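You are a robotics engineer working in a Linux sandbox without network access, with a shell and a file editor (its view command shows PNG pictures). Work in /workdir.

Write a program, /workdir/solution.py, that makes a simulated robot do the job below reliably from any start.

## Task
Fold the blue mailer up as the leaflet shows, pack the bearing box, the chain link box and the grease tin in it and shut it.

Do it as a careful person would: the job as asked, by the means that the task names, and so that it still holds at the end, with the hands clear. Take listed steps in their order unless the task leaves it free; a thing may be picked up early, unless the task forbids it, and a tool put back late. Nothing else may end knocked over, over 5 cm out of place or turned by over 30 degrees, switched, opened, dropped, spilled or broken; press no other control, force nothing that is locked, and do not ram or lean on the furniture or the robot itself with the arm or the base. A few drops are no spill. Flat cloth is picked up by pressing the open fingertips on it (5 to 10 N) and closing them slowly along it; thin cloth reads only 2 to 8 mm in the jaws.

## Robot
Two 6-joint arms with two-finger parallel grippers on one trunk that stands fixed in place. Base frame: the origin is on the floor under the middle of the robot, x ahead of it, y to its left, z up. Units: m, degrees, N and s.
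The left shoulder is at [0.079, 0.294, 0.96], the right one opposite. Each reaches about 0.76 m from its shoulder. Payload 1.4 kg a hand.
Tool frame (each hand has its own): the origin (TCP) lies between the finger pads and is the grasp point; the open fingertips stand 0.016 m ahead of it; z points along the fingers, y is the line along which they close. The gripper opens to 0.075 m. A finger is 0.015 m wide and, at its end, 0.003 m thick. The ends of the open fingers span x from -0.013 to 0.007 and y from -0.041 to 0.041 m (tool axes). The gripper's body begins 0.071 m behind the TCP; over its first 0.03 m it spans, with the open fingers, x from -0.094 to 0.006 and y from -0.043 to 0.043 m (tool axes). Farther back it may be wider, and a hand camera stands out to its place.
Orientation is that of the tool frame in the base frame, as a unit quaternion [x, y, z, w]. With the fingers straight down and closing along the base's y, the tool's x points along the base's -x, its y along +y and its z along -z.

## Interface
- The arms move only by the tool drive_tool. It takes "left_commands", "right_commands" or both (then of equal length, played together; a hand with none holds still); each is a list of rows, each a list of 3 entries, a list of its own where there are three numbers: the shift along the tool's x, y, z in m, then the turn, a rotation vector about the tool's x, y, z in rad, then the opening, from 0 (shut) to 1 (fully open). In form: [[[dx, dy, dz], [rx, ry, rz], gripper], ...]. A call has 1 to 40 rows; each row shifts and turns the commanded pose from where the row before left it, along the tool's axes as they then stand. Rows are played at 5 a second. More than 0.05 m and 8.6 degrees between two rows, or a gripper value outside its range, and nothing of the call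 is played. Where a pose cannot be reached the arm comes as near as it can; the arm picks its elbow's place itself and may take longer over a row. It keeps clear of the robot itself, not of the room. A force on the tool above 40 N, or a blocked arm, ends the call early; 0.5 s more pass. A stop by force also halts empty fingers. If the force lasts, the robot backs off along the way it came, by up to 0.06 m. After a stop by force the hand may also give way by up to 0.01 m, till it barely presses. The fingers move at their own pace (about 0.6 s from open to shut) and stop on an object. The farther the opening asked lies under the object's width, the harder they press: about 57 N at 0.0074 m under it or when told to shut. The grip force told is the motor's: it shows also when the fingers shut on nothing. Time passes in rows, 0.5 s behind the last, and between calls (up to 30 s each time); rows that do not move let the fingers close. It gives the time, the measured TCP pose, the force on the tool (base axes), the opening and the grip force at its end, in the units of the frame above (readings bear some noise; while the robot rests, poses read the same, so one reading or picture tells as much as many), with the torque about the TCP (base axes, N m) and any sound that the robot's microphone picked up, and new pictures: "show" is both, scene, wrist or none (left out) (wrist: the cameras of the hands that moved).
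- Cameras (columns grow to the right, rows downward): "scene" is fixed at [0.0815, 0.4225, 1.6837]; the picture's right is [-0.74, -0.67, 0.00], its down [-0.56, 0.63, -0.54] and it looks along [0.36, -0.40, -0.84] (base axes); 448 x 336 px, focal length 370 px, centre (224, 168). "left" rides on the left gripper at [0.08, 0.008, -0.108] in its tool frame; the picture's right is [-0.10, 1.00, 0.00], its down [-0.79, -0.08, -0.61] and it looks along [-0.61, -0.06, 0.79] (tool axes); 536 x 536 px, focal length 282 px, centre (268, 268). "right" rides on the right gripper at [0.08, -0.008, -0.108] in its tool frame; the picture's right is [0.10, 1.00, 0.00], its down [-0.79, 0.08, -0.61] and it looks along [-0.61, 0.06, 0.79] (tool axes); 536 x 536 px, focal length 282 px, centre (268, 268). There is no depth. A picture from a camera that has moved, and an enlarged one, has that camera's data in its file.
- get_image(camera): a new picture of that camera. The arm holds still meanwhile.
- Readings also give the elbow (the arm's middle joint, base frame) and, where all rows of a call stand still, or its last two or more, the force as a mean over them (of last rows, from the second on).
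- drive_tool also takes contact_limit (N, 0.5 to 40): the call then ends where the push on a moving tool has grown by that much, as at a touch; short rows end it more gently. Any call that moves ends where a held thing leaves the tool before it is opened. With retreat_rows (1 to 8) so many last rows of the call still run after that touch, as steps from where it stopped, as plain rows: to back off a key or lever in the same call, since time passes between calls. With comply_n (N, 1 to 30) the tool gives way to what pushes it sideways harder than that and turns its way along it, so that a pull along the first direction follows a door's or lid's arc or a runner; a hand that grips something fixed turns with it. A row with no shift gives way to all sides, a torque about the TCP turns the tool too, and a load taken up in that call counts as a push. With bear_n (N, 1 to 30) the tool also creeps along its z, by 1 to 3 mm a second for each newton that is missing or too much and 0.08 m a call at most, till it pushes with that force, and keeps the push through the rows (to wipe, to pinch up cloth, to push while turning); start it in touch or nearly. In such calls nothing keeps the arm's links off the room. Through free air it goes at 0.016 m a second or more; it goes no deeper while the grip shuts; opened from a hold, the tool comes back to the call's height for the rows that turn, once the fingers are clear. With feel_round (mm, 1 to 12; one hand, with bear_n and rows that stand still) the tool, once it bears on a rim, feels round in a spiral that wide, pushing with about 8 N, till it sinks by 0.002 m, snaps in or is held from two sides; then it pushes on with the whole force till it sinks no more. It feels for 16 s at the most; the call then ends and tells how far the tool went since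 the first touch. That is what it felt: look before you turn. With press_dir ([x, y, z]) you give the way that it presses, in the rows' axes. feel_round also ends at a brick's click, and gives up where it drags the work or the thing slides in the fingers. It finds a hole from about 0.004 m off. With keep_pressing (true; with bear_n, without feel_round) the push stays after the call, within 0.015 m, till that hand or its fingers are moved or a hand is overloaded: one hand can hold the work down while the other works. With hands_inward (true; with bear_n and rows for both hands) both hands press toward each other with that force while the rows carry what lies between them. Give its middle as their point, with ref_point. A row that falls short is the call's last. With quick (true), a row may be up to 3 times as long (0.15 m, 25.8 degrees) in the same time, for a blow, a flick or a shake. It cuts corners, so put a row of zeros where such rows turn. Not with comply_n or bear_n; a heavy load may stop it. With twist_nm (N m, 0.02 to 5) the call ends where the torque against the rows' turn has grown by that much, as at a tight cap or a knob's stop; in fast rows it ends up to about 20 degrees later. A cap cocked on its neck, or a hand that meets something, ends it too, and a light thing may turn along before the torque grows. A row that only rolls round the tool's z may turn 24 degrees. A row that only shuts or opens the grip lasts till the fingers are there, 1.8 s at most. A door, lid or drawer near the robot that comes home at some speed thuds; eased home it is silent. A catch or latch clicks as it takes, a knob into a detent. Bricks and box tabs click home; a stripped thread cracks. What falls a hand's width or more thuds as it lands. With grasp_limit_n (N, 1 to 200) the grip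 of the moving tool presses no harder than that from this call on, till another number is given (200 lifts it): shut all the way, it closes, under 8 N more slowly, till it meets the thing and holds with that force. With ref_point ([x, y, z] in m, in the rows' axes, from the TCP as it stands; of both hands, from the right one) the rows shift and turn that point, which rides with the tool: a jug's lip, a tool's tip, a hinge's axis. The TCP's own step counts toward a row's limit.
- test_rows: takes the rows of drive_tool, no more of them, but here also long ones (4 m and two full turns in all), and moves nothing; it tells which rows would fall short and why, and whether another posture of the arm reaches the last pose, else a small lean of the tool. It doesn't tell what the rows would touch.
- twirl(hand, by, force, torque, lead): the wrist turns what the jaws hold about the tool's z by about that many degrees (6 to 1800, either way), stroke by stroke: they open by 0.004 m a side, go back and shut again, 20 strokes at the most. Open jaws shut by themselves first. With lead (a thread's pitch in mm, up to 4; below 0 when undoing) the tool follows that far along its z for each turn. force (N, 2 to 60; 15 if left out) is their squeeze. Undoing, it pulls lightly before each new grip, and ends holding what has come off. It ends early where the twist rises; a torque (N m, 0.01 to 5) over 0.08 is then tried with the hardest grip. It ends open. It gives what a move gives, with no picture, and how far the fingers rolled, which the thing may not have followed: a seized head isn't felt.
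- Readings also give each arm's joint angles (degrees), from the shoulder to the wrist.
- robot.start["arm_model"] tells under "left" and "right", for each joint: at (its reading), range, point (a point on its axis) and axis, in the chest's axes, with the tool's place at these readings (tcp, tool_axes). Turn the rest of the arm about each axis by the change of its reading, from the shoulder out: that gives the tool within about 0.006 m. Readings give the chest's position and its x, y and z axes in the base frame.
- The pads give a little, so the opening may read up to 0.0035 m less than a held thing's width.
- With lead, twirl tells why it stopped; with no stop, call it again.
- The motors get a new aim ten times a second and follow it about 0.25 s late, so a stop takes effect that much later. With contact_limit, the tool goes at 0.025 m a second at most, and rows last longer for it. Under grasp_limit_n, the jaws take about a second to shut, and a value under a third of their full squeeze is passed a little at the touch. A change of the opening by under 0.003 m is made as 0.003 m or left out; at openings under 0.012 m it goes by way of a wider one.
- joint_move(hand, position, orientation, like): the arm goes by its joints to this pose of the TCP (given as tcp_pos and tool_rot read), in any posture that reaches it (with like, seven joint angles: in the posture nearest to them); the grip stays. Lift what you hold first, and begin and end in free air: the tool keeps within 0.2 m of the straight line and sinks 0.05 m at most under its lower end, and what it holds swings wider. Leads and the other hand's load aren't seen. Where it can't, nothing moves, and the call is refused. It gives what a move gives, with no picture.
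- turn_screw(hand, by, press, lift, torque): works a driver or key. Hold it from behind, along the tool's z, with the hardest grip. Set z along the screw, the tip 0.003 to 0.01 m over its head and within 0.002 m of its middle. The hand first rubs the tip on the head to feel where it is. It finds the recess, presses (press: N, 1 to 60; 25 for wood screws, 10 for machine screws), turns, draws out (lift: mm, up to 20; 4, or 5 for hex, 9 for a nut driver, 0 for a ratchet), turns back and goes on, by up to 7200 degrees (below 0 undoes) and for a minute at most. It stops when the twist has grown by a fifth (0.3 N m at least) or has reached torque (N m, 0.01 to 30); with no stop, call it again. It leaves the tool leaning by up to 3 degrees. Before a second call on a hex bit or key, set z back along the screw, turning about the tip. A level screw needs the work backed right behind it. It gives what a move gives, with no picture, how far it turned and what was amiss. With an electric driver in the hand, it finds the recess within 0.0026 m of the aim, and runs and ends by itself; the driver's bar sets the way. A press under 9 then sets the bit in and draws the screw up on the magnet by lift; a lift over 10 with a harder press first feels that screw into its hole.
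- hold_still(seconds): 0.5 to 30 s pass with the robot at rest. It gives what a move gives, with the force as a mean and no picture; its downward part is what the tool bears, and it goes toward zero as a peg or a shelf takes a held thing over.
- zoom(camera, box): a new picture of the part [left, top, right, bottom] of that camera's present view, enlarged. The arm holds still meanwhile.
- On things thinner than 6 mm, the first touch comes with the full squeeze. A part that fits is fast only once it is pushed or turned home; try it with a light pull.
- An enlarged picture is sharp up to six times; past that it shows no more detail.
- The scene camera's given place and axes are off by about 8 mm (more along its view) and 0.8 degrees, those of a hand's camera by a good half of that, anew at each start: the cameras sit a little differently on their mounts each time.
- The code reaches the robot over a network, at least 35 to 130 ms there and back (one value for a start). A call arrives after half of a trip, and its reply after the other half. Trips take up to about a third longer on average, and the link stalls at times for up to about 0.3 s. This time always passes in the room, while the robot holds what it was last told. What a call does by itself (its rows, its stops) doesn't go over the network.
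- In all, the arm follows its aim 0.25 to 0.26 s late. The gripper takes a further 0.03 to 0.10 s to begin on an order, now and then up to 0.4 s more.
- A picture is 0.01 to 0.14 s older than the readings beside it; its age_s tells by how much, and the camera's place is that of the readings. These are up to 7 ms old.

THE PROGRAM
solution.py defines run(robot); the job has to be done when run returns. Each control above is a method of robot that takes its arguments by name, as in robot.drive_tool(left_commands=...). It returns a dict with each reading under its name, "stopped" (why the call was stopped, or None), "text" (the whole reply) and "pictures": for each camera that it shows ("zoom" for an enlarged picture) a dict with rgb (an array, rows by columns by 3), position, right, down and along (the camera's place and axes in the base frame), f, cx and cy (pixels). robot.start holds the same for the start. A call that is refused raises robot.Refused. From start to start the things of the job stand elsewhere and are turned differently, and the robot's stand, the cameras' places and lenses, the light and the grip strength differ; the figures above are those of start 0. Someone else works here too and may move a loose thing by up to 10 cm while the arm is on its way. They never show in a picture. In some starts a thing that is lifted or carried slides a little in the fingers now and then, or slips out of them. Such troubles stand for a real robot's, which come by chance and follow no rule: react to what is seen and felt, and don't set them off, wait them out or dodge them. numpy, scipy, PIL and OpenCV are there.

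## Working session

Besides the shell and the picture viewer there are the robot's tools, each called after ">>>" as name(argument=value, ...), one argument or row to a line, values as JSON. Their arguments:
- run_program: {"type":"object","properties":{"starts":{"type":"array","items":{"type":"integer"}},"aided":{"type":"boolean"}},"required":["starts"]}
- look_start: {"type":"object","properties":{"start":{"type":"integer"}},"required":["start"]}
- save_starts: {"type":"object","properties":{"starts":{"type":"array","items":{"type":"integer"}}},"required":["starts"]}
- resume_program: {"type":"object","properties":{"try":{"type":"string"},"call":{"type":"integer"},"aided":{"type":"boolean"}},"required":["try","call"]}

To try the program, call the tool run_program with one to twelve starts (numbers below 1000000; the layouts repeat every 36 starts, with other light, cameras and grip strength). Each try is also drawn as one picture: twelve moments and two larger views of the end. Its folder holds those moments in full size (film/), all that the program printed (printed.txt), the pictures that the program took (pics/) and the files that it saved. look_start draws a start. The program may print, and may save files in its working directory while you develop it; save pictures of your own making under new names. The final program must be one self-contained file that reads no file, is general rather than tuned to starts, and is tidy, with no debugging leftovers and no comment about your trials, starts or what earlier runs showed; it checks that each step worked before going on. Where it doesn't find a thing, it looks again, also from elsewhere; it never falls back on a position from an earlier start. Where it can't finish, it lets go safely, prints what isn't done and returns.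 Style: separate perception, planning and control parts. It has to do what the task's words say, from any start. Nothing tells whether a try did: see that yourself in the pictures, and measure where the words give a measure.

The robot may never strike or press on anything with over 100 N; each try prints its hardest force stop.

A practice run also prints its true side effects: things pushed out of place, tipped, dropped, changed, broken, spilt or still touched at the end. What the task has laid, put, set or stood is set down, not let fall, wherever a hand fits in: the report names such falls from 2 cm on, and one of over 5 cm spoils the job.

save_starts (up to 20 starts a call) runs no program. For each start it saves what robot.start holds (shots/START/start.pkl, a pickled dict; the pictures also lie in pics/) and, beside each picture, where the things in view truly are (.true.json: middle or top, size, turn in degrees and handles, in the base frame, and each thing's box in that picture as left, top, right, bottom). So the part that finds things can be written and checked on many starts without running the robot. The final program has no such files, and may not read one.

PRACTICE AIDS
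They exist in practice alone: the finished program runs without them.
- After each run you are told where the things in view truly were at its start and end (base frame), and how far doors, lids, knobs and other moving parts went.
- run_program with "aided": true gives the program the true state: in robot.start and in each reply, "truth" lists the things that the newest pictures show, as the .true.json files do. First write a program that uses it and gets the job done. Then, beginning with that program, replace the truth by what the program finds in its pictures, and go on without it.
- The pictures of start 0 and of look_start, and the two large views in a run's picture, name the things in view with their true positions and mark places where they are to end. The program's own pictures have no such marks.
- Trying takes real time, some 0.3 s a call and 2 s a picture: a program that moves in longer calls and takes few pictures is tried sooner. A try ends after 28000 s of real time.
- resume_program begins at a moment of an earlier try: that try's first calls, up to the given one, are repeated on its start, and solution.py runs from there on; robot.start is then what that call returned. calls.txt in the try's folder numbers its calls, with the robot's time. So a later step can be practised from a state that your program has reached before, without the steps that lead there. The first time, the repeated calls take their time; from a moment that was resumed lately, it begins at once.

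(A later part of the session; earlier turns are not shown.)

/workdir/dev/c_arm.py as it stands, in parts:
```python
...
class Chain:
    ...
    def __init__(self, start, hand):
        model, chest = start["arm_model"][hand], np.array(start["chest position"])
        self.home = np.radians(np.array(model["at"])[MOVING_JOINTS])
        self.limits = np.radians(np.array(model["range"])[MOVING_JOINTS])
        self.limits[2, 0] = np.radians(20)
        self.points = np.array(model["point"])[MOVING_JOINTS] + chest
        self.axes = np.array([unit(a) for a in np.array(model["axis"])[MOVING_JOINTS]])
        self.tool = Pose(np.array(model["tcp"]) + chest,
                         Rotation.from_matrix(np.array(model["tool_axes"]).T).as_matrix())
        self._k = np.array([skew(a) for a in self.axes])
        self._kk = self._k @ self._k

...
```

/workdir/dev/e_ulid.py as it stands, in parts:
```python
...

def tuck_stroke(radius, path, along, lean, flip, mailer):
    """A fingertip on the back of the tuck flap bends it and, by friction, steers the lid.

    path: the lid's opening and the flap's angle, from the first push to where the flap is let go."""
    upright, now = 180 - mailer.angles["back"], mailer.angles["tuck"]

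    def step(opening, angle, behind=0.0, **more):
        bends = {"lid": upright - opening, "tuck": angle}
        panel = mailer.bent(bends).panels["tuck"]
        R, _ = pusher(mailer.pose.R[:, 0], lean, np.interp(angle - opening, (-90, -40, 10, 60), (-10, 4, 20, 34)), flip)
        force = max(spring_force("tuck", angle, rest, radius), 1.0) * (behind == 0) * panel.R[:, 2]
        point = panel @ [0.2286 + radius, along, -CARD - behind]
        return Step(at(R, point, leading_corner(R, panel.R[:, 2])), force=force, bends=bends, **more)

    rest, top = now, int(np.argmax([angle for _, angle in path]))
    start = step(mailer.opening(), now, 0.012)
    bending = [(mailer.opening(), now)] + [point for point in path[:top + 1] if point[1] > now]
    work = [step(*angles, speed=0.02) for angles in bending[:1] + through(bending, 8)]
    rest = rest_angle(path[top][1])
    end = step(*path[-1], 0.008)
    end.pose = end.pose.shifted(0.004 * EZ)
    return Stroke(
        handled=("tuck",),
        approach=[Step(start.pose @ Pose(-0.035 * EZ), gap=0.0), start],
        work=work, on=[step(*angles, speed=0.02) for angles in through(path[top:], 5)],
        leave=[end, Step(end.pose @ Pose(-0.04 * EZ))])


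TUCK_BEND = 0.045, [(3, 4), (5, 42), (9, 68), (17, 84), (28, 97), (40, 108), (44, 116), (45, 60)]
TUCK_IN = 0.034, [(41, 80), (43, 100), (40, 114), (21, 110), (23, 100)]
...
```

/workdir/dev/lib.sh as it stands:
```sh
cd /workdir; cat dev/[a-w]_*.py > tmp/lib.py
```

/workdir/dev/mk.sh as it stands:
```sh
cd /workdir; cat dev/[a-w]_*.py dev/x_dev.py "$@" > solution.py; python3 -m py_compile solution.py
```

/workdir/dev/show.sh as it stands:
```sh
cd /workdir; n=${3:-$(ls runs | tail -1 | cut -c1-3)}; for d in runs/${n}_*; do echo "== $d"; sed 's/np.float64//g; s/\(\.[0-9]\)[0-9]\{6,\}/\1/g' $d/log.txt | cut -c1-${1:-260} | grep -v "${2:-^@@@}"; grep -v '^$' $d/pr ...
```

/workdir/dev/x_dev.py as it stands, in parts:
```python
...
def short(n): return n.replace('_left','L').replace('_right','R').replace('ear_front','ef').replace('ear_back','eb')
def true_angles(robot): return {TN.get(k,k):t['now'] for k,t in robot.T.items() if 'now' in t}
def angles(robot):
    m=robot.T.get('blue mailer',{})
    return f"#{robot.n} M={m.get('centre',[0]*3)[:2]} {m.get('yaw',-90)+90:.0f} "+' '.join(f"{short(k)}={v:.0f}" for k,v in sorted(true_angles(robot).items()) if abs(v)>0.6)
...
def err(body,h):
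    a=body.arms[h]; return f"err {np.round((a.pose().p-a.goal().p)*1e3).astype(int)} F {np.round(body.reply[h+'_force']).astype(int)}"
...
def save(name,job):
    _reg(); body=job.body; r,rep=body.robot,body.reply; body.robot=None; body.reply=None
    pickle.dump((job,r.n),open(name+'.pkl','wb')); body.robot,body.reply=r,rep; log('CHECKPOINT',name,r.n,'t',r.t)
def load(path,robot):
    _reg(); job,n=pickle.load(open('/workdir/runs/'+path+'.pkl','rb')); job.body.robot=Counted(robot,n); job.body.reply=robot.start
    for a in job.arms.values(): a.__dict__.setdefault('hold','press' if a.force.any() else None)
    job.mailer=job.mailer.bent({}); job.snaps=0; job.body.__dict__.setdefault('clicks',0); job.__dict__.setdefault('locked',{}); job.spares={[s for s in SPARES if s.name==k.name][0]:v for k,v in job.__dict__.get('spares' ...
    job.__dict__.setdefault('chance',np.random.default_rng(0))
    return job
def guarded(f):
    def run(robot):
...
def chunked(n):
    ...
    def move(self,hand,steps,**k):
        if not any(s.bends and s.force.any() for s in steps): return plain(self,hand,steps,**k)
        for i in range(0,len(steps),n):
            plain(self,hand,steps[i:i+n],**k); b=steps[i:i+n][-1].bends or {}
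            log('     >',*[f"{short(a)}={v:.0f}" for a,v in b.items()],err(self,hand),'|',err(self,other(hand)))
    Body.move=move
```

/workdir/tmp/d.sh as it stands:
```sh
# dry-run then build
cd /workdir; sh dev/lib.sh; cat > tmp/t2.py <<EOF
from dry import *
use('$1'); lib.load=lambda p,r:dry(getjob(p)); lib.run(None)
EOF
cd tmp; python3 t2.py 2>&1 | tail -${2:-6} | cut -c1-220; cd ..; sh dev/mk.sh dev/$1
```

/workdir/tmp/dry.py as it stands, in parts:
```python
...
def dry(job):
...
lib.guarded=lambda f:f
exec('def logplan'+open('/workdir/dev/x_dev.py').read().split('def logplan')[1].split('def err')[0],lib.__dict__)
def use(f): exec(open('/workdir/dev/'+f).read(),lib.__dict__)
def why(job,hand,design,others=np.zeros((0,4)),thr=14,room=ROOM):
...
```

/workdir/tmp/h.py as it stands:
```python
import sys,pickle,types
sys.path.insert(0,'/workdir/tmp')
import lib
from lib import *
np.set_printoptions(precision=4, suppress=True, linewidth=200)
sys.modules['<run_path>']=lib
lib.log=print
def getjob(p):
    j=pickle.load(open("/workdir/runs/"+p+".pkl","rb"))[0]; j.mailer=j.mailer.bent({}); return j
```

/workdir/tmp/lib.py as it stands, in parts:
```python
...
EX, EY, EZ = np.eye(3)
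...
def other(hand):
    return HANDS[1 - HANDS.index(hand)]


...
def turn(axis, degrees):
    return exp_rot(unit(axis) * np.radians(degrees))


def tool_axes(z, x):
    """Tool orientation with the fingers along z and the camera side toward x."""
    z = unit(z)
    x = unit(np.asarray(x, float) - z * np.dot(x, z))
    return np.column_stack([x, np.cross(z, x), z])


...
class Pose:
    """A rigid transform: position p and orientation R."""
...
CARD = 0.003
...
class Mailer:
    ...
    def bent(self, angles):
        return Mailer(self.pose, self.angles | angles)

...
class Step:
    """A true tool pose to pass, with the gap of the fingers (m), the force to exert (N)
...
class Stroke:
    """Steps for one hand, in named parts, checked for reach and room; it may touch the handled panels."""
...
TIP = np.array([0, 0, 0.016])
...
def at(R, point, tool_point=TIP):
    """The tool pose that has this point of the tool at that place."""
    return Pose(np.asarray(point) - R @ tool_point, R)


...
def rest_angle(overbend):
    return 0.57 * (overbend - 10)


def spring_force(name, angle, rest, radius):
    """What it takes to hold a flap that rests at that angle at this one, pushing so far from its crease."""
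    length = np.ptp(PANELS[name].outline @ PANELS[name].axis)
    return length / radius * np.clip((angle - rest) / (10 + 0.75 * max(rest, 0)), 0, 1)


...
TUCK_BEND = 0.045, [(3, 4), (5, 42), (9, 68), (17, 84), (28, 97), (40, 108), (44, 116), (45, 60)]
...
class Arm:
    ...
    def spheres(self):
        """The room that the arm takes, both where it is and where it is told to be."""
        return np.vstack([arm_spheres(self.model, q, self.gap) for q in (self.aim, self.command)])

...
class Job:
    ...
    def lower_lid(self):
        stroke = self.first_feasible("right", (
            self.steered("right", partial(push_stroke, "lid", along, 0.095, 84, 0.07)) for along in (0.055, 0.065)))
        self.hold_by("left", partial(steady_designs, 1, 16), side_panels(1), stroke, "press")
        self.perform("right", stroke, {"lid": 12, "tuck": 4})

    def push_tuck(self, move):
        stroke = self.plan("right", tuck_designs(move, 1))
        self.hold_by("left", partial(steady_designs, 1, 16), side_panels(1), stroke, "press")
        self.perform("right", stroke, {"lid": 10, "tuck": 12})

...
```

>>> resume_program(
  try="067_start0",
  call=431,
  aided=true,
)

```text
start 0: the program ran to its end; ended at 1245 s after 61 calls; force stops 0; side effects: spares mailer left roll is still touched; picture: runs/074_start0/film.png
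truly, at the start (base frame, m): blue mailer middle [0.488, 0.246, 0.741], turned -85.0 degrees; bearing box middle [0.511, -0.099, 0.752], turned -27.0 degrees; blue mailer inside top [0.492, 0.246, 0.743], turned -85.0 degrees; chain link box middle [0.473, -0.162, 0.752], turned -34.0 degrees; grease tin middle [0.436, -0.224, 0.753], turned -31.0 degrees; blue mailer front wall middle [0.401, 0.238, 0.741], turned to 0.0 degrees (shut 90.0, open 0.0); blue mailer right front ear middle [0.412, 0.124, 0.741], turned to -0.0 degrees (shut 90.0, open 0.0); blue mailer left front ear middle [0.392, 0.353, 0.741], turned to -0.0 degrees (shut 90.0, open 0.0); blue mailer right outer wall middle [0.499, 0.121, 0.741], turned to -0.0 degrees (shut 90.0, open 0.0); blue mailer right wall top middle [0.502, 0.087, 0.741], turned to 0.0 degrees (shut 90.0, open 0.0); blue mailer left outer wall middle [0.477, 0.37, 0.741], turned to -0.0 degrees (shut 90.0, open 0.0); blue mailer right inner wall middle [0.505, 0.053, 0.741], turned to 0.0 degrees (shut 90.0, open 0.0); blue mailer back wall middle [0.576, 0.254, 0.741], turned to -0.0 degrees (shut 90.0, open 0.0); blue mailer left wall top middle [0.474, 0.405, 0.741], turned to 0.0 degrees (shut 90.0, open 0.0); blue mailer right back ear middle [0.584, 0.139, 0.741], turned to 0.0 degrees (shut 90.0, open 0.0); blue mailer left inner wall middle [0.471, 0.439, 0.741], turned to 0.0 degrees (shut 90.0, open 0.0)
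truly, at the end (base frame, m): blue mailer middle [0.399, 0.117, 0.741], turned -89.0 degrees; bearing box middle [0.402, 0.162, 0.751], turned 84.0 degrees; blue mailer inside top [0.403, 0.117, 0.743], turned -89.0 degrees; chain link box middle [0.4, 0.117, 0.751], turned 1.0 degrees; grease tin middle [0.436, -0.224, 0.753], turned -31.0 degrees; blue mailer left wall top middle [0.397, 0.206, 0.805], turned to 80.6 degrees (shut 90.0, open 0.0); blue mailer left inner wall middle [0.397, 0.203, 0.775], turned to 98.6 degrees (shut 90.0, open 0.0); blue mailer left outer wall middle [0.397, 0.21, 0.773], turned to 90.4 degrees (shut 90.0, open 0.0); blue mailer left lid wing middle [0.433, 0.199, 0.861], turned to 90.9 degrees (shut 90.0, open 0.0); blue mailer left back ear middle [0.429, 0.207, 0.772], turned to 90.0 degrees (shut 90.0, open 0.0); blue mailer left front ear middle [0.366, 0.206, 0.772], turned to 90.0 degrees (shut 90.0, open 0.0); blue mailer right lid wing middle [0.437, 0.035, 0.861], turned to 88.9 degrees (shut 90.0, open 0.0); blue mailer lid middle [0.458, 0.118, 0.859], turned to -1.5 degrees (shut 90.0, open 0.0); blue mailer back wall middle [0.456, 0.118, 0.773], turned to 89.3 degrees (shut 90.0, open 0.0); blue mailer front wall middle [0.343, 0.115, 0.773], turned to 90.3 degrees (shut 90.0, open 0.0); blue mailer tuck flap middle [0.462, 0.118, 0.942], turned to -0.0 degrees (shut 90.0, open 0.0)
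truly, parts that move: blue mailer front wall turns from 90 (shut) to 0 (open) degrees: 0 at the start, 0 to 91.2 on the way, 90.3 at the end; blue mailer right front ear turns from 90 (shut) to 0 (open) degrees: -0 at the start, -0 to 89.5 on the way, 89.5 at the end; blue mailer left front ear turns from 90 (shut) to 0 (open) degrees: -0 at the start, -0 to 90 on the way, 90 at the end; blue mailer right outer wall turns from 90 (shut) to 0 (open) degrees: -0 at the start, -0 to 89.7 on the way, 89.6 at the end; blue mailer right wall top turns from 90 (shut) to 0 (open) degrees: 0 at the start, 0 to 81.4 on the way, 81.2 at the end; blue mailer left outer wall turns from 90 (shut) to 0 (open) degrees: -0 at the start, -0 to 90.4 on the way, 90.4 at the end; blue mailer right inner wall turns from 90 (shut) to 0 (open) degrees: 0 at the start, 0 to 99 on the way, 98.1 at the end; blue mailer back wall turns from 90 (shut) to 0 (open) degrees: -0 at the start, -0 to 91.2 on the way, 89.3 at the end
```

```bash
cd /workdir; sh dev/show.sh 200 'settle\|^plan'
```

```text
== runs/074_start0
      #432 M=[0.379, 0.131, 0.741] 0.0 t0
  see#434 [0.371 0.13 ] -0.8 s0.80/165 
    press err [ 0  0 -2] F [0 0 5] gap 9.2
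      #437 M=[0.4, 0.117, 0.741] 1.0 t0
  see#439 [0.39  0.113] 0.4 s0.72/192 
  see#442 [0.391 0.117] 0.8 s0.89/98 
    press err [-3 -1 -6] F [ 0  0 14] gap 2.8
  see#446 [0.386 0.114] 0.2 s0.92/174 
      #448 wingL=28
     > wingL=45 err [ 3 -2 -1] F [ 6  2 -1] | err [-1 -1 -5] F [-2 -2 15]
      #449 wingL=100
     > wingL=101 err [ 0 -1 -3] F [ 2  3 -1] | err [-3  0 -6] F [ 1 -2 13]
      #450 lid=-5 wingL=150
     > wingL=157 err [5 2 1] F [-5  0  1] | err [-4 -1 -6] F [ 2  2 16]
      #451 wingL=161
     > wingL=168 err [5 2 1] F [-5 -1  1] | err [-4 -1 -6] F [ 0 -1 13]
    work err [5 2 1] F [-5 -1  1] gap 0.0
      #452 lid=-2 wingL=84
  see#454 [0.389 0.113] 0.7 s0.91/209 wingL=82(84) lid=-3 
  see#457 [0.392 0.112] -0.6 s0.86/89 wingL=82(84) 
    press err [-2 -1 -4] F [ 1  0 13] gap 3.0
  see#461 [0.393 0.113] 1.9 s0.89/128 wingL=82(84) 
      #463 wingL=133
     > wingL=125 err [ 5 -3  3] F [-3  1  1] | err [-4  0 -5] F [ 0 -2 16]
      #464 lid=-5 wingL=170
     > wingL=168 err [6 1 1] F [-4  0  0] | err [-6  1 -5] F [ 2 -1 14]
    work err [6 1 1] F [-4  0  0] gap 0.0
      #465 lid=-2 wingL=91
  see#467 [0.391 0.114] 0.3 s0.85/190 wingL=90 lid=-1 
  see#471 [0.391 0.112] 0.5 s0.96/152 
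    press err [-1  2 -3] F [ 1  2 12] gap 2.8
  see#475 [0.392 0.115] -0.4 s0.88/185 
      #477 wingR=24
     > wingR=44 err [ 4 -1 -2] F [ 4 -1  0] | err [ 0  1 -3] F [-3  3 14]
      #478 wingR=102
     > wingR=100 err [-1  0 -2] F [-2 -4  0] | err [-1  1 -3] F [ 0  2 14]
      #479 wingR=159
     > wingR=157 err [4 2 2] F [-4 -3  0] | err [-2  1 -3] F [ 1  2 14]
      #480 lid=-4 wingR=169
     > wingR=168 err [5 1 1] F [-5 -2  0] | err [-2  1 -3] F [ 2  1 15]
    work err [5 1 1] F [-5 -2  0] gap 0.0
      #481 lid=-2 wingR=89
  see#483 [0.391 0.115] 0.0 s0.91/320 wingR=84(89) lid=-1 ['wing_right']
  see#485 [0.391 0.115] 0.4 s0.88/547 wingR=88 lid=-1 
CHECKPOINT w2 485 t 1219.0
  see#488 [0.391 0.113] 0.6 s0.89/237 wingR=87(89) 
    press err [-1  1 -1] F [-1  1 19] gap 0.0
EXC JobFailed('right hand out of reach, approached as far as the arm can: row 14 (row 14: joint 4 at its end (1 is at the shoulder); short by 0.01 m and 2.0 degrees)') [('lower_lid', 2442), ('perform'
```

```bash
cd /workdir; tail -1 runs/074_start0/log.txt | cut -c150-; grep '^plan' runs/074_start0/log.txt | tail -2; tail -3 runs/074_start0/calls.txt; cd tmp; cat > t3.py <<'EOF'
from dry import *
job=dry(getjob('074_start0/w2'))
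st=pickle.load(open('/workdir/shots/0/start.pkl','rb')); print(st['arm_model']['right']['range'])
o=lib.find_route
def fr(model,start,goal,*a,**k):
    r=o(model,start,goal,*a,**k); print([np.degrees(q).round().astype(int).tolist() for q in [start]+r]); return r
lib.find_route=fr
job.lower_lid()
EOF
python3 t3.py
```

```text
and 2.0 degrees)') [('lower_lid', 2442), ('perform', 2093), ('prepare', 2077), ('go', 2027), ('follow', 1971), ('_play', 1963)]
plan right push_stroke lid 0.055 0.095 84 0.07 z[-0.1 0.8 -0.6] x[-0.9 0.1 0.4] z[-0.4 0.7 -0.6] x[-0.9 -0.2 0.4] m11
plan left steady_stroke 1 0.0 0 26 -1 16 m14
490 1239.5 s drive_tool
491 1241.7 s drive_tool
492 1245.3 s drive_tool
[[-148.0, 173.0], [-88.0, 118.0], [0.0, 0.0], [2.0, 175.0], [-88.0, 88.0], [2.0, 178.0], [-118.0, 118.0]]
plan right push_stroke lid 0.055 0.095 84 0.07 z[-0.1 0.8 -0.6] x[-0.9 0.1 0.4] z[-0.4 0.7 -0.6] x[-0.9 -0.2 0.4] m11
plan left steady_stroke 1 0.0 0 26 -1 16 m14
[[15, 10, 129, 28, 58, -69], [10, 5, 125, 42, 57, -76], [-4, 26, 95, 59, 66, -2], [0, 29, 101, 48, 65, 1]]
[[52, 37, 76, 54, 94, 25], [54, 33, 60, 74, 94, 26], [14, 67, 23, 82, 35, 37], [19, 61, 40, 64, 35, 44]]
```

```bash
cd /workdir; sed -i 's/self.limits\[2, 0\] = np.radians(20)/self.limits[2, 0] = np.radians(26)/' dev/c_arm.py
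python3 - <<'EOF'
p='dev/x_dev.py'; s=open(p).read()
s=s.replace("    job.__dict__.setdefault('chance',np.random.default_rng(0))\n    return job","    job.__dict__.setdefault('chance',np.random.default_rng(0))\n    for a in job.arms.values(): a.chain.limits[2,0]=np.radians(26)\n    return job")
open(p,'w').write(s)
p='tmp/h.py'; s=open(p).read()
s=s.replace("j.mailer=j.mailer.bent({}); return j","j.mailer=j.mailer.bent({})\n    for a in j.arms.values(): a.chain.limits[2,0]=np.radians(26)\n    return j")
open(p,'w').write(s)
EOF
cat > dev/e39.py <<'EOF'
@guarded
def run(robot):
    job=load('074_start0/w2',robot); job.spares={}; chunked(3)
    job.lower_lid()
    save('l0',job)
    job.push_tuck(TUCK_BEND)
    save('l1',job)
EOF
sh tmp/d.sh e39.py 8
```

```text
plan right push_stroke lid 0.055 0.095 84 0.07 z[-0.1 0.8 -0.6] x[-0.9 0.1 0.4] z[-0.4 0.7 -0.6] x[-0.9 -0.2 0.4] m11
plan left steady_stroke 1 0.0 0 26 -1 16 m14
plan right tuck_stroke 0.045 0.015 28 -1 m13
```

>>> resume_program(
  try="074_start0",
  call=485,
  aided=true,
)

```text
start 0: the program ran to its end; ended at 1319 s after 40 calls; force stops 0; side effects: spares mailer left roll is still touched; picture: runs/075_start0/film.png
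truly, at the start (base frame, m): blue mailer middle [0.488, 0.246, 0.741], turned -85.0 degrees; bearing box middle [0.511, -0.099, 0.752], turned -27.0 degrees; blue mailer inside top [0.492, 0.246, 0.743], turned -85.0 degrees; chain link box middle [0.473, -0.162, 0.752], turned -34.0 degrees; grease tin middle [0.436, -0.224, 0.753], turned -31.0 degrees; blue mailer front wall middle [0.401, 0.238, 0.741], turned to 0.0 degrees (shut 90.0, open 0.0); blue mailer right front ear middle [0.412, 0.124, 0.741], turned to -0.0 degrees (shut 90.0, open 0.0); blue mailer left front ear middle [0.392, 0.353, 0.741], turned to -0.0 degrees (shut 90.0, open 0.0); blue mailer right outer wall middle [0.499, 0.121, 0.741], turned to -0.0 degrees (shut 90.0, open 0.0); blue mailer right wall top middle [0.502, 0.087, 0.741], turned to 0.0 degrees (shut 90.0, open 0.0); blue mailer left outer wall middle [0.477, 0.37, 0.741], turned to -0.0 degrees (shut 90.0, open 0.0); blue mailer right inner wall middle [0.505, 0.053, 0.741], turned to 0.0 degrees (shut 90.0, open 0.0); blue mailer back wall middle [0.576, 0.254, 0.741], turned to -0.0 degrees (shut 90.0, open 0.0); blue mailer left wall top middle [0.474, 0.405, 0.741], turned to 0.0 degrees (shut 90.0, open 0.0); blue mailer right back ear middle [0.584, 0.139, 0.741], turned to 0.0 degrees (shut 90.0, open 0.0); blue mailer left inner wall middle [0.471, 0.439, 0.741], turned to 0.0 degrees (shut 90.0, open 0.0)
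truly, at the end (base frame, m): blue mailer middle [0.399, 0.117, 0.741], turned -89.0 degrees; bearing box middle [0.402, 0.161, 0.751], turned 84.0 degrees; blue mailer inside top [0.403, 0.117, 0.743], turned -89.0 degrees; chain link box middle [0.4, 0.117, 0.751], turned 1.0 degrees; blue mailer left lid wing middle [0.394, 0.198, 0.817], turned to 90.8 degrees (shut 90.0, open 0.0); blue mailer left wall top middle [0.397, 0.206, 0.805], turned to 80.7 degrees (shut 90.0, open 0.0); blue mailer left inner wall middle [0.397, 0.202, 0.775], turned to 98.6 degrees (shut 90.0, open 0.0); blue mailer left outer wall middle [0.397, 0.21, 0.773], turned to 90.4 degrees (shut 90.0, open 0.0); blue mailer lid middle [0.41, 0.117, 0.836], turned to 53.9 degrees (shut 90.0, open 0.0); blue mailer right lid wing middle [0.398, 0.034, 0.817], turned to 88.9 degrees (shut 90.0, open 0.0); blue mailer tuck flap middle [0.339, 0.115, 0.876], turned to 17.5 degrees (shut 90.0, open 0.0); blue mailer right wall top middle [0.401, 0.026, 0.805], turned to 81.2 degrees (shut 90.0, open 0.0); blue mailer back wall middle [0.455, 0.118, 0.773], turned to 90.8 degrees (shut 90.0, open 0.0); blue mailer front wall middle [0.343, 0.115, 0.773], turned to 90.7 degrees (shut 90.0, open 0.0); blue mailer right inner wall middle [0.401, 0.03, 0.775], turned to 98.1 degrees (shut 90.0, open 0.0); blue mailer right outer wall middle [0.401, 0.023, 0.773], turned to 89.6 degrees (shut 90.0, open 0.0)
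truly, parts that move: blue mailer front wall turns from 90 (shut) to 0 (open) degrees: 0 at the start, 0 to 91.2 on the way, 90.7 at the end; blue mailer right front ear turns from 90 (shut) to 0 (open) degrees: -0 at the start, -0 to 89.5 on the way, 89.5 at the end; blue mailer left front ear turns from 90 (shut) to 0 (open) degrees: -0 at the start, -0 to 90 on the way, 90 at the end; blue mailer right outer wall turns from 90 (shut) to 0 (open) degrees: -0 at the start, -0 to 89.6 on the way, 89.6 at the end; blue mailer right wall top turns from 90 (shut) to 0 (open) degrees: 0 at the start, 0 to 81.4 on the way, 81.2 at the end; blue mailer left outer wall turns from 90 (shut) to 0 (open) degrees: -0 at the start, -0 to 90.4 on the way, 90.4 at the end; blue mailer right inner wall turns from 90 (shut) to 0 (open) degrees: 0 at the start, 0 to 99 on the way, 98.1 at the end; blue mailer back wall turns from 90 (shut) to 0 (open) degrees: -0 at the start, -0 to 91.2 on the way, 90.8 at the end
```

```bash
cd /workdir; sh dev/show.sh 200 'settle\|^plan'
```

```text
== runs/075_start0
      #486 M=[0.399, 0.117, 0.741] 1.0 t0
  see#488 [0.392 0.113] 0.6 s0.90/237 wingR=87(89) 
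    press err [ 0  1 -1] F [ 0  2 19] gap 0.0
  see#493 [0.395 0.116] 0.5 s0.94/229 wingR=87(89) 
      #497 lid=13
     > lid=20 err [ 4 -1 -2] F [6 0 1] | err [ 0  1 -1] F [ 0  2 20]
      #498 lid=44
     > lid=52 err [4 0 1] F [0 0 3] | err [ 0  1 -1] F [-2  2 21]
      #499 lid=79
     > lid=84 err [7 1 1] F [-2 -2  3] | err [ 0  1 -1] F [ 2  2 19]
    work err [7 1 1] F [-2 -2  3] gap 0.0
      #500 lid=42
  see#502 [0.392 0.115] 0.5 s0.84/448 lid=42 wingR=86(89) tuck=-1 
CHECKPOINT l0 502 t 1267.2
  see#504 [0.389 0.113] 0.6 s0.98/104 wingR=86(89) 
      #508 lid=59
     > lid=56 tuck=1 err [-2  0 -4] F [3 4 1] | err [ 0  1 -1] F [-1  1 18]
      #509 lid=79
     > lid=78 tuck=3 err [ 0  1 -3] F [0 0 1] | err [ 0  1 -1] F [ 2  1 20]
      #510 lid=88 tuck=11
     > lid=85 tuck=19 err [ 1 -1 -3] F [0 0 5] | err [-1  1 -1] F [ 3  2 21]
      #511 tuck=28
     > lid=84 tuck=42 err [ 2 -2  2] F [-2 -1  6] | err [-1  1 -1] F [ 3  2 20]
      #512 tuck=37
     > lid=81 tuck=62 err [-3 -3  0] F [-4 -1  6] | err [-1  1 -1] F [ 3  2 19]
     > lid=74 tuck=79 err [-7 -3 -3] F [-6 -1  1] | err [-1  1 -1] F [ 3  2 21]
      #514 tuck=18
     > lid=61 tuck=97 err [ 7 -2 -2] F [-2 -1 -1] | err [-1  1 -1] F [ 2  1 19]
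      #515 lid=74
     > lid=47 tuck=112 err [12 -5 -2] F [-1 -3  0] | err [-1  1 -1] F [ 4  0 18]
      #516 lid=70
     > lid=45 tuck=116 err [12 -4  1] F [-2 -3  1] | err [-1  1 -1] F [ 3  2 18]
    work err [12 -4  1] F [-2 -3  1] gap 0.0
     > lid=44 tuck=102 err [13 -2  1] F [ 1  2 -2] | err [-1  1 -1] F [ 0  2 20]
     > lid=44 tuck=88 err [ 9 -5 -5] F [ 1 -1 -1] | err [-1  1 -1] F [ 1  2 19]
      #519 lid=65
     > lid=44 tuck=74 err [ 4 -2 -7] F [ 0 -1 -1] | err [ 0  1 -1] F [-1  2 19]
      #520 lid=61
     > lid=44 tuck=60 err [ 1 -3 -9] F [-1 -2 -2] | err [ 0  1 -1] F [ 2  2 20]
    on err [ 1 -3 -9] F [-1 -2 -2] gap 0.0
      #521 lid=54
  see#523 [0.389 0.113] 0.7 s0.81/389 lid=54 tuck=17 wingR=86(89) 
  see#525 [0.391 0.115] 0.8 s0.75/632 lid=54 tuck=18 
CHECKPOINT l1 525 t 1318.3
```

```bash
cd /workdir; python3 - <<'EOF'
p='dev/e_ulid.py'; s=open(p).read()
s=s.replace("TUCK_BEND = 0.045, [(3, 4), (5, 42), (9, 68), (17, 84), (28, 97), (40, 108), (44, 116), (45, 60)]","TUCK_BEND = 0.044, [(1, 3), (2, 38), (3.5, 56), (6, 70), (10, 82), (15, 90), (24, 98), (36, 108), (42, 118), (45, 60)]")
s=s.replace('force = max(spring_force("tuck", angle, rest, radius), 1.0)','force = (1 + spring_force("tuck", angle, rest, radius))')
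open(p,'w').write(s)
p='dev/x_dev.py'; s=open(p).read()
s=s.replace("""err(self,hand),'|',err(self,other(hand)))""","""err(self,hand),'| T',*[f"{short(a)}={true_angles(self.robot).get(a,-99):.1f}" for a in b])""")
open(p,'w').write(s)
EOF
cat > dev/e39.py <<'EOF'
@guarded
def run(robot):
    job=load('075_start0/l0',robot); job.spares={}; chunked(2)
    job.push_tuck(TUCK_BEND)
    save('l1',job)
EOF
sh tmp/d.sh e39.py 8
```

```text
plan right tuck_stroke 0.044 0.015 28 -1 m17
```

>>> resume_program(
  try="075_start0",
  call=502,
  aided=true,
)

```text
start 0: the program ran to its end; ended at 1324 s after 30 calls; force stops 0; side effects: spares mailer left roll is still touched; picture: runs/076_start0/film.png
truly, at the start (base frame, m): blue mailer middle [0.488, 0.246, 0.741], turned -85.0 degrees; bearing box middle [0.511, -0.099, 0.752], turned -27.0 degrees; blue mailer inside top [0.492, 0.246, 0.743], turned -85.0 degrees; chain link box middle [0.473, -0.162, 0.752], turned -34.0 degrees; grease tin middle [0.436, -0.224, 0.753], turned -31.0 degrees; blue mailer front wall middle [0.401, 0.238, 0.741], turned to 0.0 degrees (shut 90.0, open 0.0); blue mailer right front ear middle [0.412, 0.124, 0.741], turned to -0.0 degrees (shut 90.0, open 0.0); blue mailer left front ear middle [0.392, 0.353, 0.741], turned to -0.0 degrees (shut 90.0, open 0.0); blue mailer right outer wall middle [0.499, 0.121, 0.741], turned to -0.0 degrees (shut 90.0, open 0.0); blue mailer right wall top middle [0.502, 0.087, 0.741], turned to 0.0 degrees (shut 90.0, open 0.0); blue mailer left outer wall middle [0.477, 0.37, 0.741], turned to -0.0 degrees (shut 90.0, open 0.0); blue mailer right inner wall middle [0.505, 0.053, 0.741], turned to 0.0 degrees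 (shut 90.0, open 0.0); blue mailer back wall middle [0.576, 0.254, 0.741], turned to -0.0 degrees (shut 90.0, open 0.0); blue mailer left wall top middle [0.474, 0.405, 0.741], turned to 0.0 degrees (shut 90.0, open 0.0); blue mailer right back ear middle [0.584, 0.139, 0.741], turned to 0.0 degrees (shut 90.0, open 0.0); blue mailer left inner wall middle [0.471, 0.439, 0.741], turned to 0.0 degrees (shut 90.0, open 0.0)
truly, at the end (base frame, m): blue mailer middle [0.4, 0.116, 0.741], turned -88.0 degrees; bearing box middle [0.403, 0.161, 0.751], turned 84.0 degrees; blue mailer inside top [0.404, 0.117, 0.743], turned -88.0 degrees; chain link box middle [0.401, 0.117, 0.751], turned 1.0 degrees; blue mailer left lid wing middle [0.394, 0.198, 0.817], turned to 90.8 degrees (shut 90.0, open 0.0); blue mailer left wall top middle [0.397, 0.206, 0.805], turned to 80.7 degrees (shut 90.0, open 0.0); blue mailer left inner wall middle [0.397, 0.202, 0.775], turned to 98.6 degrees (shut 90.0, open 0.0); blue mailer left outer wall middle [0.397, 0.21, 0.773], turned to 90.4 degrees (shut 90.0, open 0.0); blue mailer lid middle [0.41, 0.117, 0.836], turned to 53.9 degrees (shut 90.0, open 0.0); blue mailer tuck flap middle [0.338, 0.115, 0.871], turned to 28.2 degrees (shut 90.0, open 0.0); blue mailer right lid wing middle [0.399, 0.034, 0.817], turned to 88.9 degrees (shut 90.0, open 0.0); blue mailer right wall top middle [0.402, 0.026, 0.805], turned to 81.2 degrees (shut 90.0, open 0.0); blue mailer back wall middle [0.456, 0.118, 0.773], turned to 90.9 degrees (shut 90.0, open 0.0); blue mailer front wall middle [0.344, 0.115, 0.773], turned to 90.7 degrees (shut 90.0, open 0.0); blue mailer right inner wall middle [0.402, 0.03, 0.775], turned to 98.1 degrees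 (shut 90.0, open 0.0); blue mailer right outer wall middle [0.402, 0.023, 0.773], turned to 89.6 degrees (shut 90.0, open 0.0)
truly, parts that move: blue mailer front wall turns from 90 (shut) to 0 (open) degrees: 0 at the start, 0 to 91.2 on the way, 90.7 at the end; blue mailer right front ear turns from 90 (shut) to 0 (open) degrees: -0 at the start, -0 to 89.5 on the way, 89.5 at the end; blue mailer left front ear turns from 90 (shut) to 0 (open) degrees: -0 at the start, -0 to -0 on the way, -0 at the end; blue mailer right outer wall turns from 90 (shut) to 0 (open) degrees: -0 at the start, -0 to 89.6 on the way, 89.6 at the end; blue mailer right wall top turns from 90 (shut) to 0 (open) degrees: 0 at the start, 0 to 81.2 on the way, 81.2 at the end; blue mailer left outer wall turns from 90 (shut) to 0 (open) degrees: -0 at the start, -0 to 90.4 on the way, 90.4 at the end; blue mailer right inner wall turns from 90 (shut) to 0 (open) degrees: 0 at the start, 0 to 98.1 on the way, 98.1 at the end; blue mailer back wall turns from 90 (shut) to 0 (open) degrees: -0 at the start, -0 to 91.2 on the way, 90.9 at the end
```

```bash
cd /workdir; sh dev/show.sh 200 'settle\|^plan\|   #'
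```

```text
== runs/076_start0
  see#504 [0.388 0.113] 0.6 s0.98/104 wingR=86(89) 
     > lid=49 tuck=-0 err [-5 -1 -5] F [3 4 1] | T lid=52.5 tuck=0.1
     > lid=65 tuck=1 err [-3 -2 -6] F [3 3 0] | T lid=67.6 tuck=1.1
     > lid=80 tuck=2 err [-2 -2 -5] F [1 0 3] | T lid=81.4 tuck=1.9
     > lid=87 tuck=10 err [-1 -2 -4] F [0 0 4] | T lid=87.7 tuck=12.1
     > lid=87 tuck=24 err [ 2 -3  0] F [-2 -1  6] | T lid=87.5 tuck=21.1
     > lid=87 tuck=38 err [ 4 -4  1] F [-3 -1  6] | T lid=87.1 tuck=34.9
     > lid=86 tuck=50 err [ 2 -4  2] F [-4 -1  7] | T lid=86.8 tuck=42.6
     > lid=84 tuck=63 err [ 0 -4  3] F [-7 -5  8] | T lid=86.5 tuck=48.1
     > lid=81 tuck=76 err [-5 -6 -1] F [-7 -3  2] | T lid=86.3 tuck=51.7
     > lid=76 tuck=86 err [-9 -6 -8] F [-7 -2  0] | T lid=86.1 tuck=53.7
     > lid=69 tuck=94 err [ -9  -6 -14] F [-6  0 -1] | T lid=86.2 tuck=53.4
     > lid=59 tuck=103 err [ 5 -5 -6] F [-3  0  0] | T lid=87.8 tuck=30.2
     > lid=50 tuck=113 err [17 -3  2] F [ 0 -1 -2] | T lid=74.2 tuck=28.2
     > lid=47 tuck=118 err [17 -5  2] F [ 0  0 -2] | T lid=70.6 tuck=28.2
    work err [17 -5  2] F [ 0  0 -2] gap 0.0
     > lid=46 tuck=108 err [16 -6  0] F [3 3 0] | T lid=69.5 tuck=28.2
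     > lid=46 tuck=99 err [15 -8 -4] F [ 1  0 -1] | T lid=71.3 tuck=28.2
     > lid=45 tuck=89 err [10 -8 -8] F [ 0 -1 -1] | T lid=70.5 tuck=28.2
     > lid=45 tuck=79 err [ 5 -6 -9] F [-1  0 -2] | T lid=66.7 tuck=28.2
     > lid=44 tuck=70 err [ 2 -4 -9] F [ 0  0 -2] | T lid=62.4 tuck=28.2
     > lid=44 tuck=60 err [-1 -3 -9] F [-1  0 -1] | T lid=58.1 tuck=28.2
    on err [-1 -3 -9] F [-1  0 -1] gap 0.0
  see#530 [0.39  0.113] 1.1 s0.82/334 lid=53 tuck=28 wingR=86(89) 
  see#532 [0.391 0.115] 1.1 s0.73/565 lid=54 tuck=28 
CHECKPOINT l1 532 t 1323.6
```

```bash
cd /workdir; python3 - <<'EOF'
p='dev/e_ulid.py'; s=open(p).read()
s=s.replace('''def tuck_stroke(''','''def tuck_bend_stroke(radius, slants, flip, raised, mailer):
    """Pinches the right edge of the tuck flap, and bends it by rolling the wrist.

    slants: how far the fingers point toward the crease, at the beginning and at the end."""
    now, lid, top = mailer.angles["tuck"], mailer.angles["lid"], 108

    def held(angle, **more):
        share = (angle - now) / (top - now)
        bends = {"tuck": angle, "lid": lid - share * raised}
        R = tool_axes(turn(EZ, slants[0] + share * (slants[1] - slants[0])) @ EY, flip * EX)
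        return Step(mailer.bent(bends).panels["tuck"] @ at(R, [0.2286 + radius, -0.06, -CARD / 2], TIP - 0.002 * EX),
                    bends=bends, **more)

    start, last = held(now), held(rest_angle(top))
    return Stroke(
        handled=("tuck",),
        approach=[Step(start.pose @ Pose(-0.05 * EZ), gap=0.024), Step(start.pose @ Pose(-0.028 * EZ))],
        grasp=[start] + [Step(start.pose, gap=0.0)] * 6,
        work=[held(angle) for angle in np.linspace(now, top, 10)[1:]],
        back=[held(angle) for angle in np.linspace(top, last.bends["tuck"], 5)[1:]],
        release=[Step(last.pose, gap=0.02)] * 3,
        leave=[Step(last.pose @ Pose(-0.045 * EZ), bends=last.bends)])


def tuck_bend_designs():
    return [partial(tuck_bend_stroke, radius, slants, flip, raised)
            for slants in ((0, 0), (8, 8), (10, -10), (20, 0), (20, -20), (30, 0))
            for raised in (0, 8) for radius in (0.028, 0.034) for flip in (-1, 1)]


def tuck_stroke(''')
open(p,'w').write(s)
EOF
sh dev/lib.sh; cd tmp; cat > t3.py <<'EOF'
from dry import *
job=dry(getjob('075_start0/l0'))
for d in tuck_bend_designs():
    if d.args[0]==.028 and d.args[3]==8: why(job,'right',d,job.arms['left'].spheres(),thr=10)
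EOF
python3 t3.py | cut -c1-230
```

```text
(0.028, (0, 0), -1, 8) approach0:IK[25, 32, 148, -93, 23, -42] approach1:IK[28, 33, 145, -92, 27, -42] grasp0:IK[33, 34, 142, -90, 31, -42] work0:IK[34, 36, 143, -93, 32, -53] work1:IK[34, 39, 144, -96, 33, -65] work2:IK[35, 42, 1
(0.028, (0, 0), 1, 8) approach0:IK[21, 52, 131, -96, 19, 124] approach1:IK[24, 52, 129, -95, 23, 124] grasp0:IK[28, 53, 126, -92, 27, 124] work0:IK[28, 52, 126, -92, 26, 124] work1:IK[28, 51, 126, -91, 26, 115] work2:IK[28, 51, 12
(0.028, (8, 8), -1, 8) work0:j3=6 work1:IK[38, 33, 148, -90, 44, -68] work2:IK[39, 38, 148, -97, 45, -78] work3:IK[39, 44, 148, -98, 45, -87] work4:IK[38, 50, 147, -98, 45, -97] work5:IK[38, 55, 145, -98, 44, -106] work6:IK[37, 60
(0.028, (8, 8), 1, 8) approach0:IK[22, 40, 139, -80, 26, 124] approach1:IK[25, 42, 136, -80, 29, 124] grasp0:IK[29, 44, 132, -80, 33, 124] work0:IK[29, 45, 132, -83, 34, 120] work1:IK[29, 46, 132, -86, 35, 110] work2:IK[29, 47, 13
(0.028, (10, -10), -1, 8) work0:j3=6 work1:IK[37, 35, 147, -91, 40, -67] work2:IK[36, 40, 146, -98, 38, -77] work3:IK[35, 45, 144, -98, 35, -87] work4:IK[34, 48, 142, -98, 31, -98] work5:IK[33, 50, 139, -98, 28, -111] work6:IK[31,
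(0.028, (10, -10), 1, 8) approach0:IK[22, 38, 140, -76, 28, 124] approach1:IK[25, 40, 138, -77, 31, 124] grasp0:IK[29, 42, 134, -77, 35, 124] work0:IK[29, 45, 132, -83, 34, 120] work1:IK[28, 47, 130, -87, 32, 112] work2:IK[28, 49,
(0.028, (20, 0), -1, 8) work1:j3=4 work2:IK[42, 36, 150, -96, 53, -78] work3:IK[41, 44, 149, -98, 50, -87] work4:IK[39, 50, 147, -98, 46, -97] work5:IK[37, 55, 144, -98, 42, -107] work6:IK[35, 58, 140, -98, 37, -118] work7:IK[33, 
(0.028, (20, 0), 1, 8) approach0:IK[24, 25, 146, -62, 39, 118] approach1:IK[28, 28, 143, -63, 42, 120] grasp0:IK[31, 32, 138, -64, 45, 122] work0:j5=3 work1:j3=5 work2:IK[30, 44, 136, -89, 42, 100] work3:IK[29, 47, 134, -94, 39, 9
(0.028, (20, -20), -1, 8) work1:IK[40, 31, 149, -87, 48, -69] work2:IK[38, 39, 147, -98, 43, -77] work3:IK[36, 45, 145, -98, 36, -87] work4:IK[34, 48, 141, -98, 30, -99] work5:IK[31, 49, 138, -95, 24, -114] work6:IK[30, 46, 134, -
(0.028, (20, -20), 1, 8) approach0:IK[24, 25, 146, -62, 39, 118] approach1:IK[28, 28, 143, -63, 42, 120] grasp0:IK[31, 32, 138, -64, 45, 122] work0:IK[30, 38, 137, -76, 42, 116] work1:j3=4 work2:IK[29, 47, 131, -89, 34, 102] work3
(0.028, (30, 0), -1, 8) work1:j3=10 work2:IK[46, 34, 152, -94, 64, -79] work3:IK[44, 43, 151, -98, 59, -87] work4:IK[42, 51, 149, -98, 53, -96] work5:IK[39, 56, 147, -98, 47, -106] work6:IK[36, 60, 142, -98, 40, -116] work7:IK[34,
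(0.028, (30, 0), 1, 8) approach0:IK[29, 13, 149, -48, 52, 116] approach1:IK[31, 18, 146, -51, 54, 118] grasp0:IK[34, 24, 141, -53, 57, 119] work0:j5=5 work1:j3=8 work2:IK[32, 41, 141, -90, 50, 100] work3:IK[31, 46, 138, -96, 46, 9
```

```bash
cd /workdir; ls; wc -l dev/*.py | tail -60; cat dev/mk.sh; cat tmp/d.sh; cat dev/show.sh
```

```text
__pycache__
dev
pics
runs
shots
solution.py
start0
tmp
   145 dev/c_arm.py
   381 dev/d_see.py
    81 dev/d_spares.py
    20 dev/e1.py
     8 dev/e10.py
    25 dev/e11.py
     8 dev/e12.py
    20 dev/e13.py
    21 dev/e14.py
    25 dev/e15.py
     6 dev/e16.py
     7 dev/e17.py
     7 dev/e18.py
     4 dev/e19.py
    16 dev/e2.py
    14 dev/e20.py
     6 dev/e21.py
    11 dev/e22.py
     9 dev/e23.py
    19 dev/e24.py
    14 dev/e25.py
     9 dev/e26.py
    19 dev/e27.py
     7 dev/e28.py
    16 dev/e29.py
    21 dev/e3.py
    15 dev/e30.py
     8 dev/e31.py
    12 dev/e32.py
    11 dev/e33.py
    11 dev/e34.py
    11 dev/e35.py
     7 dev/e36.py
    24 dev/e37.py
    11 dev/e38.py
     5 dev/e39.py
    14 dev/e4.py
     8 dev/e5.py
    43 dev/e6.py
    22 dev/e7.py
    15 dev/e8.py
    12 dev/e9.py
   243 dev/e_plan.py
   507 dev/e_strokes.py
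    45 dev/e_tpack.py
   117 dev/e_ulid.py
   185 dev/f_ctl.py
    46 dev/fit0.py
   311 dev/g_job.py
    87 dev/g_kpack.py
    46 dev/g_llid.py
    27 dev/kin.py
    37 dev/lib0.py
    77 dev/lib1.py
    21 dev/model.py
    11 dev/mont.py
    95 dev/x_dev.py
    53 dev/y_cal.py
    31 dev/y_prim.py
  3419 total
cd /workdir; cat dev/[a-w]_*.py dev/x_dev.py "$@" > solution.py; python3 -m py_compile solution.py
# dry-run then build
cd /workdir; sh dev/lib.sh; cat > tmp/t2.py <<EOF
from dry import *
use('$1'); lib.load=lambda p,r:dry(getjob(p)); lib.run(None)
EOF
cd tmp; python3 t2.py 2>&1 | tail -${2:-6} | cut -c1-220; cd ..; sh dev/mk.sh dev/$1
cd /workdir; n=${3:-$(ls runs | tail -1 | cut -c1-3)}; for d in runs/${n}_*; do echo "== $d"; sed 's/np.float64//g; s/\(\.[0-9]\)[0-9]\{6,\}/\1/g' $d/log.txt | cut -c1-${1:-260} | grep -v "${2:-^@@@}"; grep -v '^$' $d/printed.txt | tail -3; done
```

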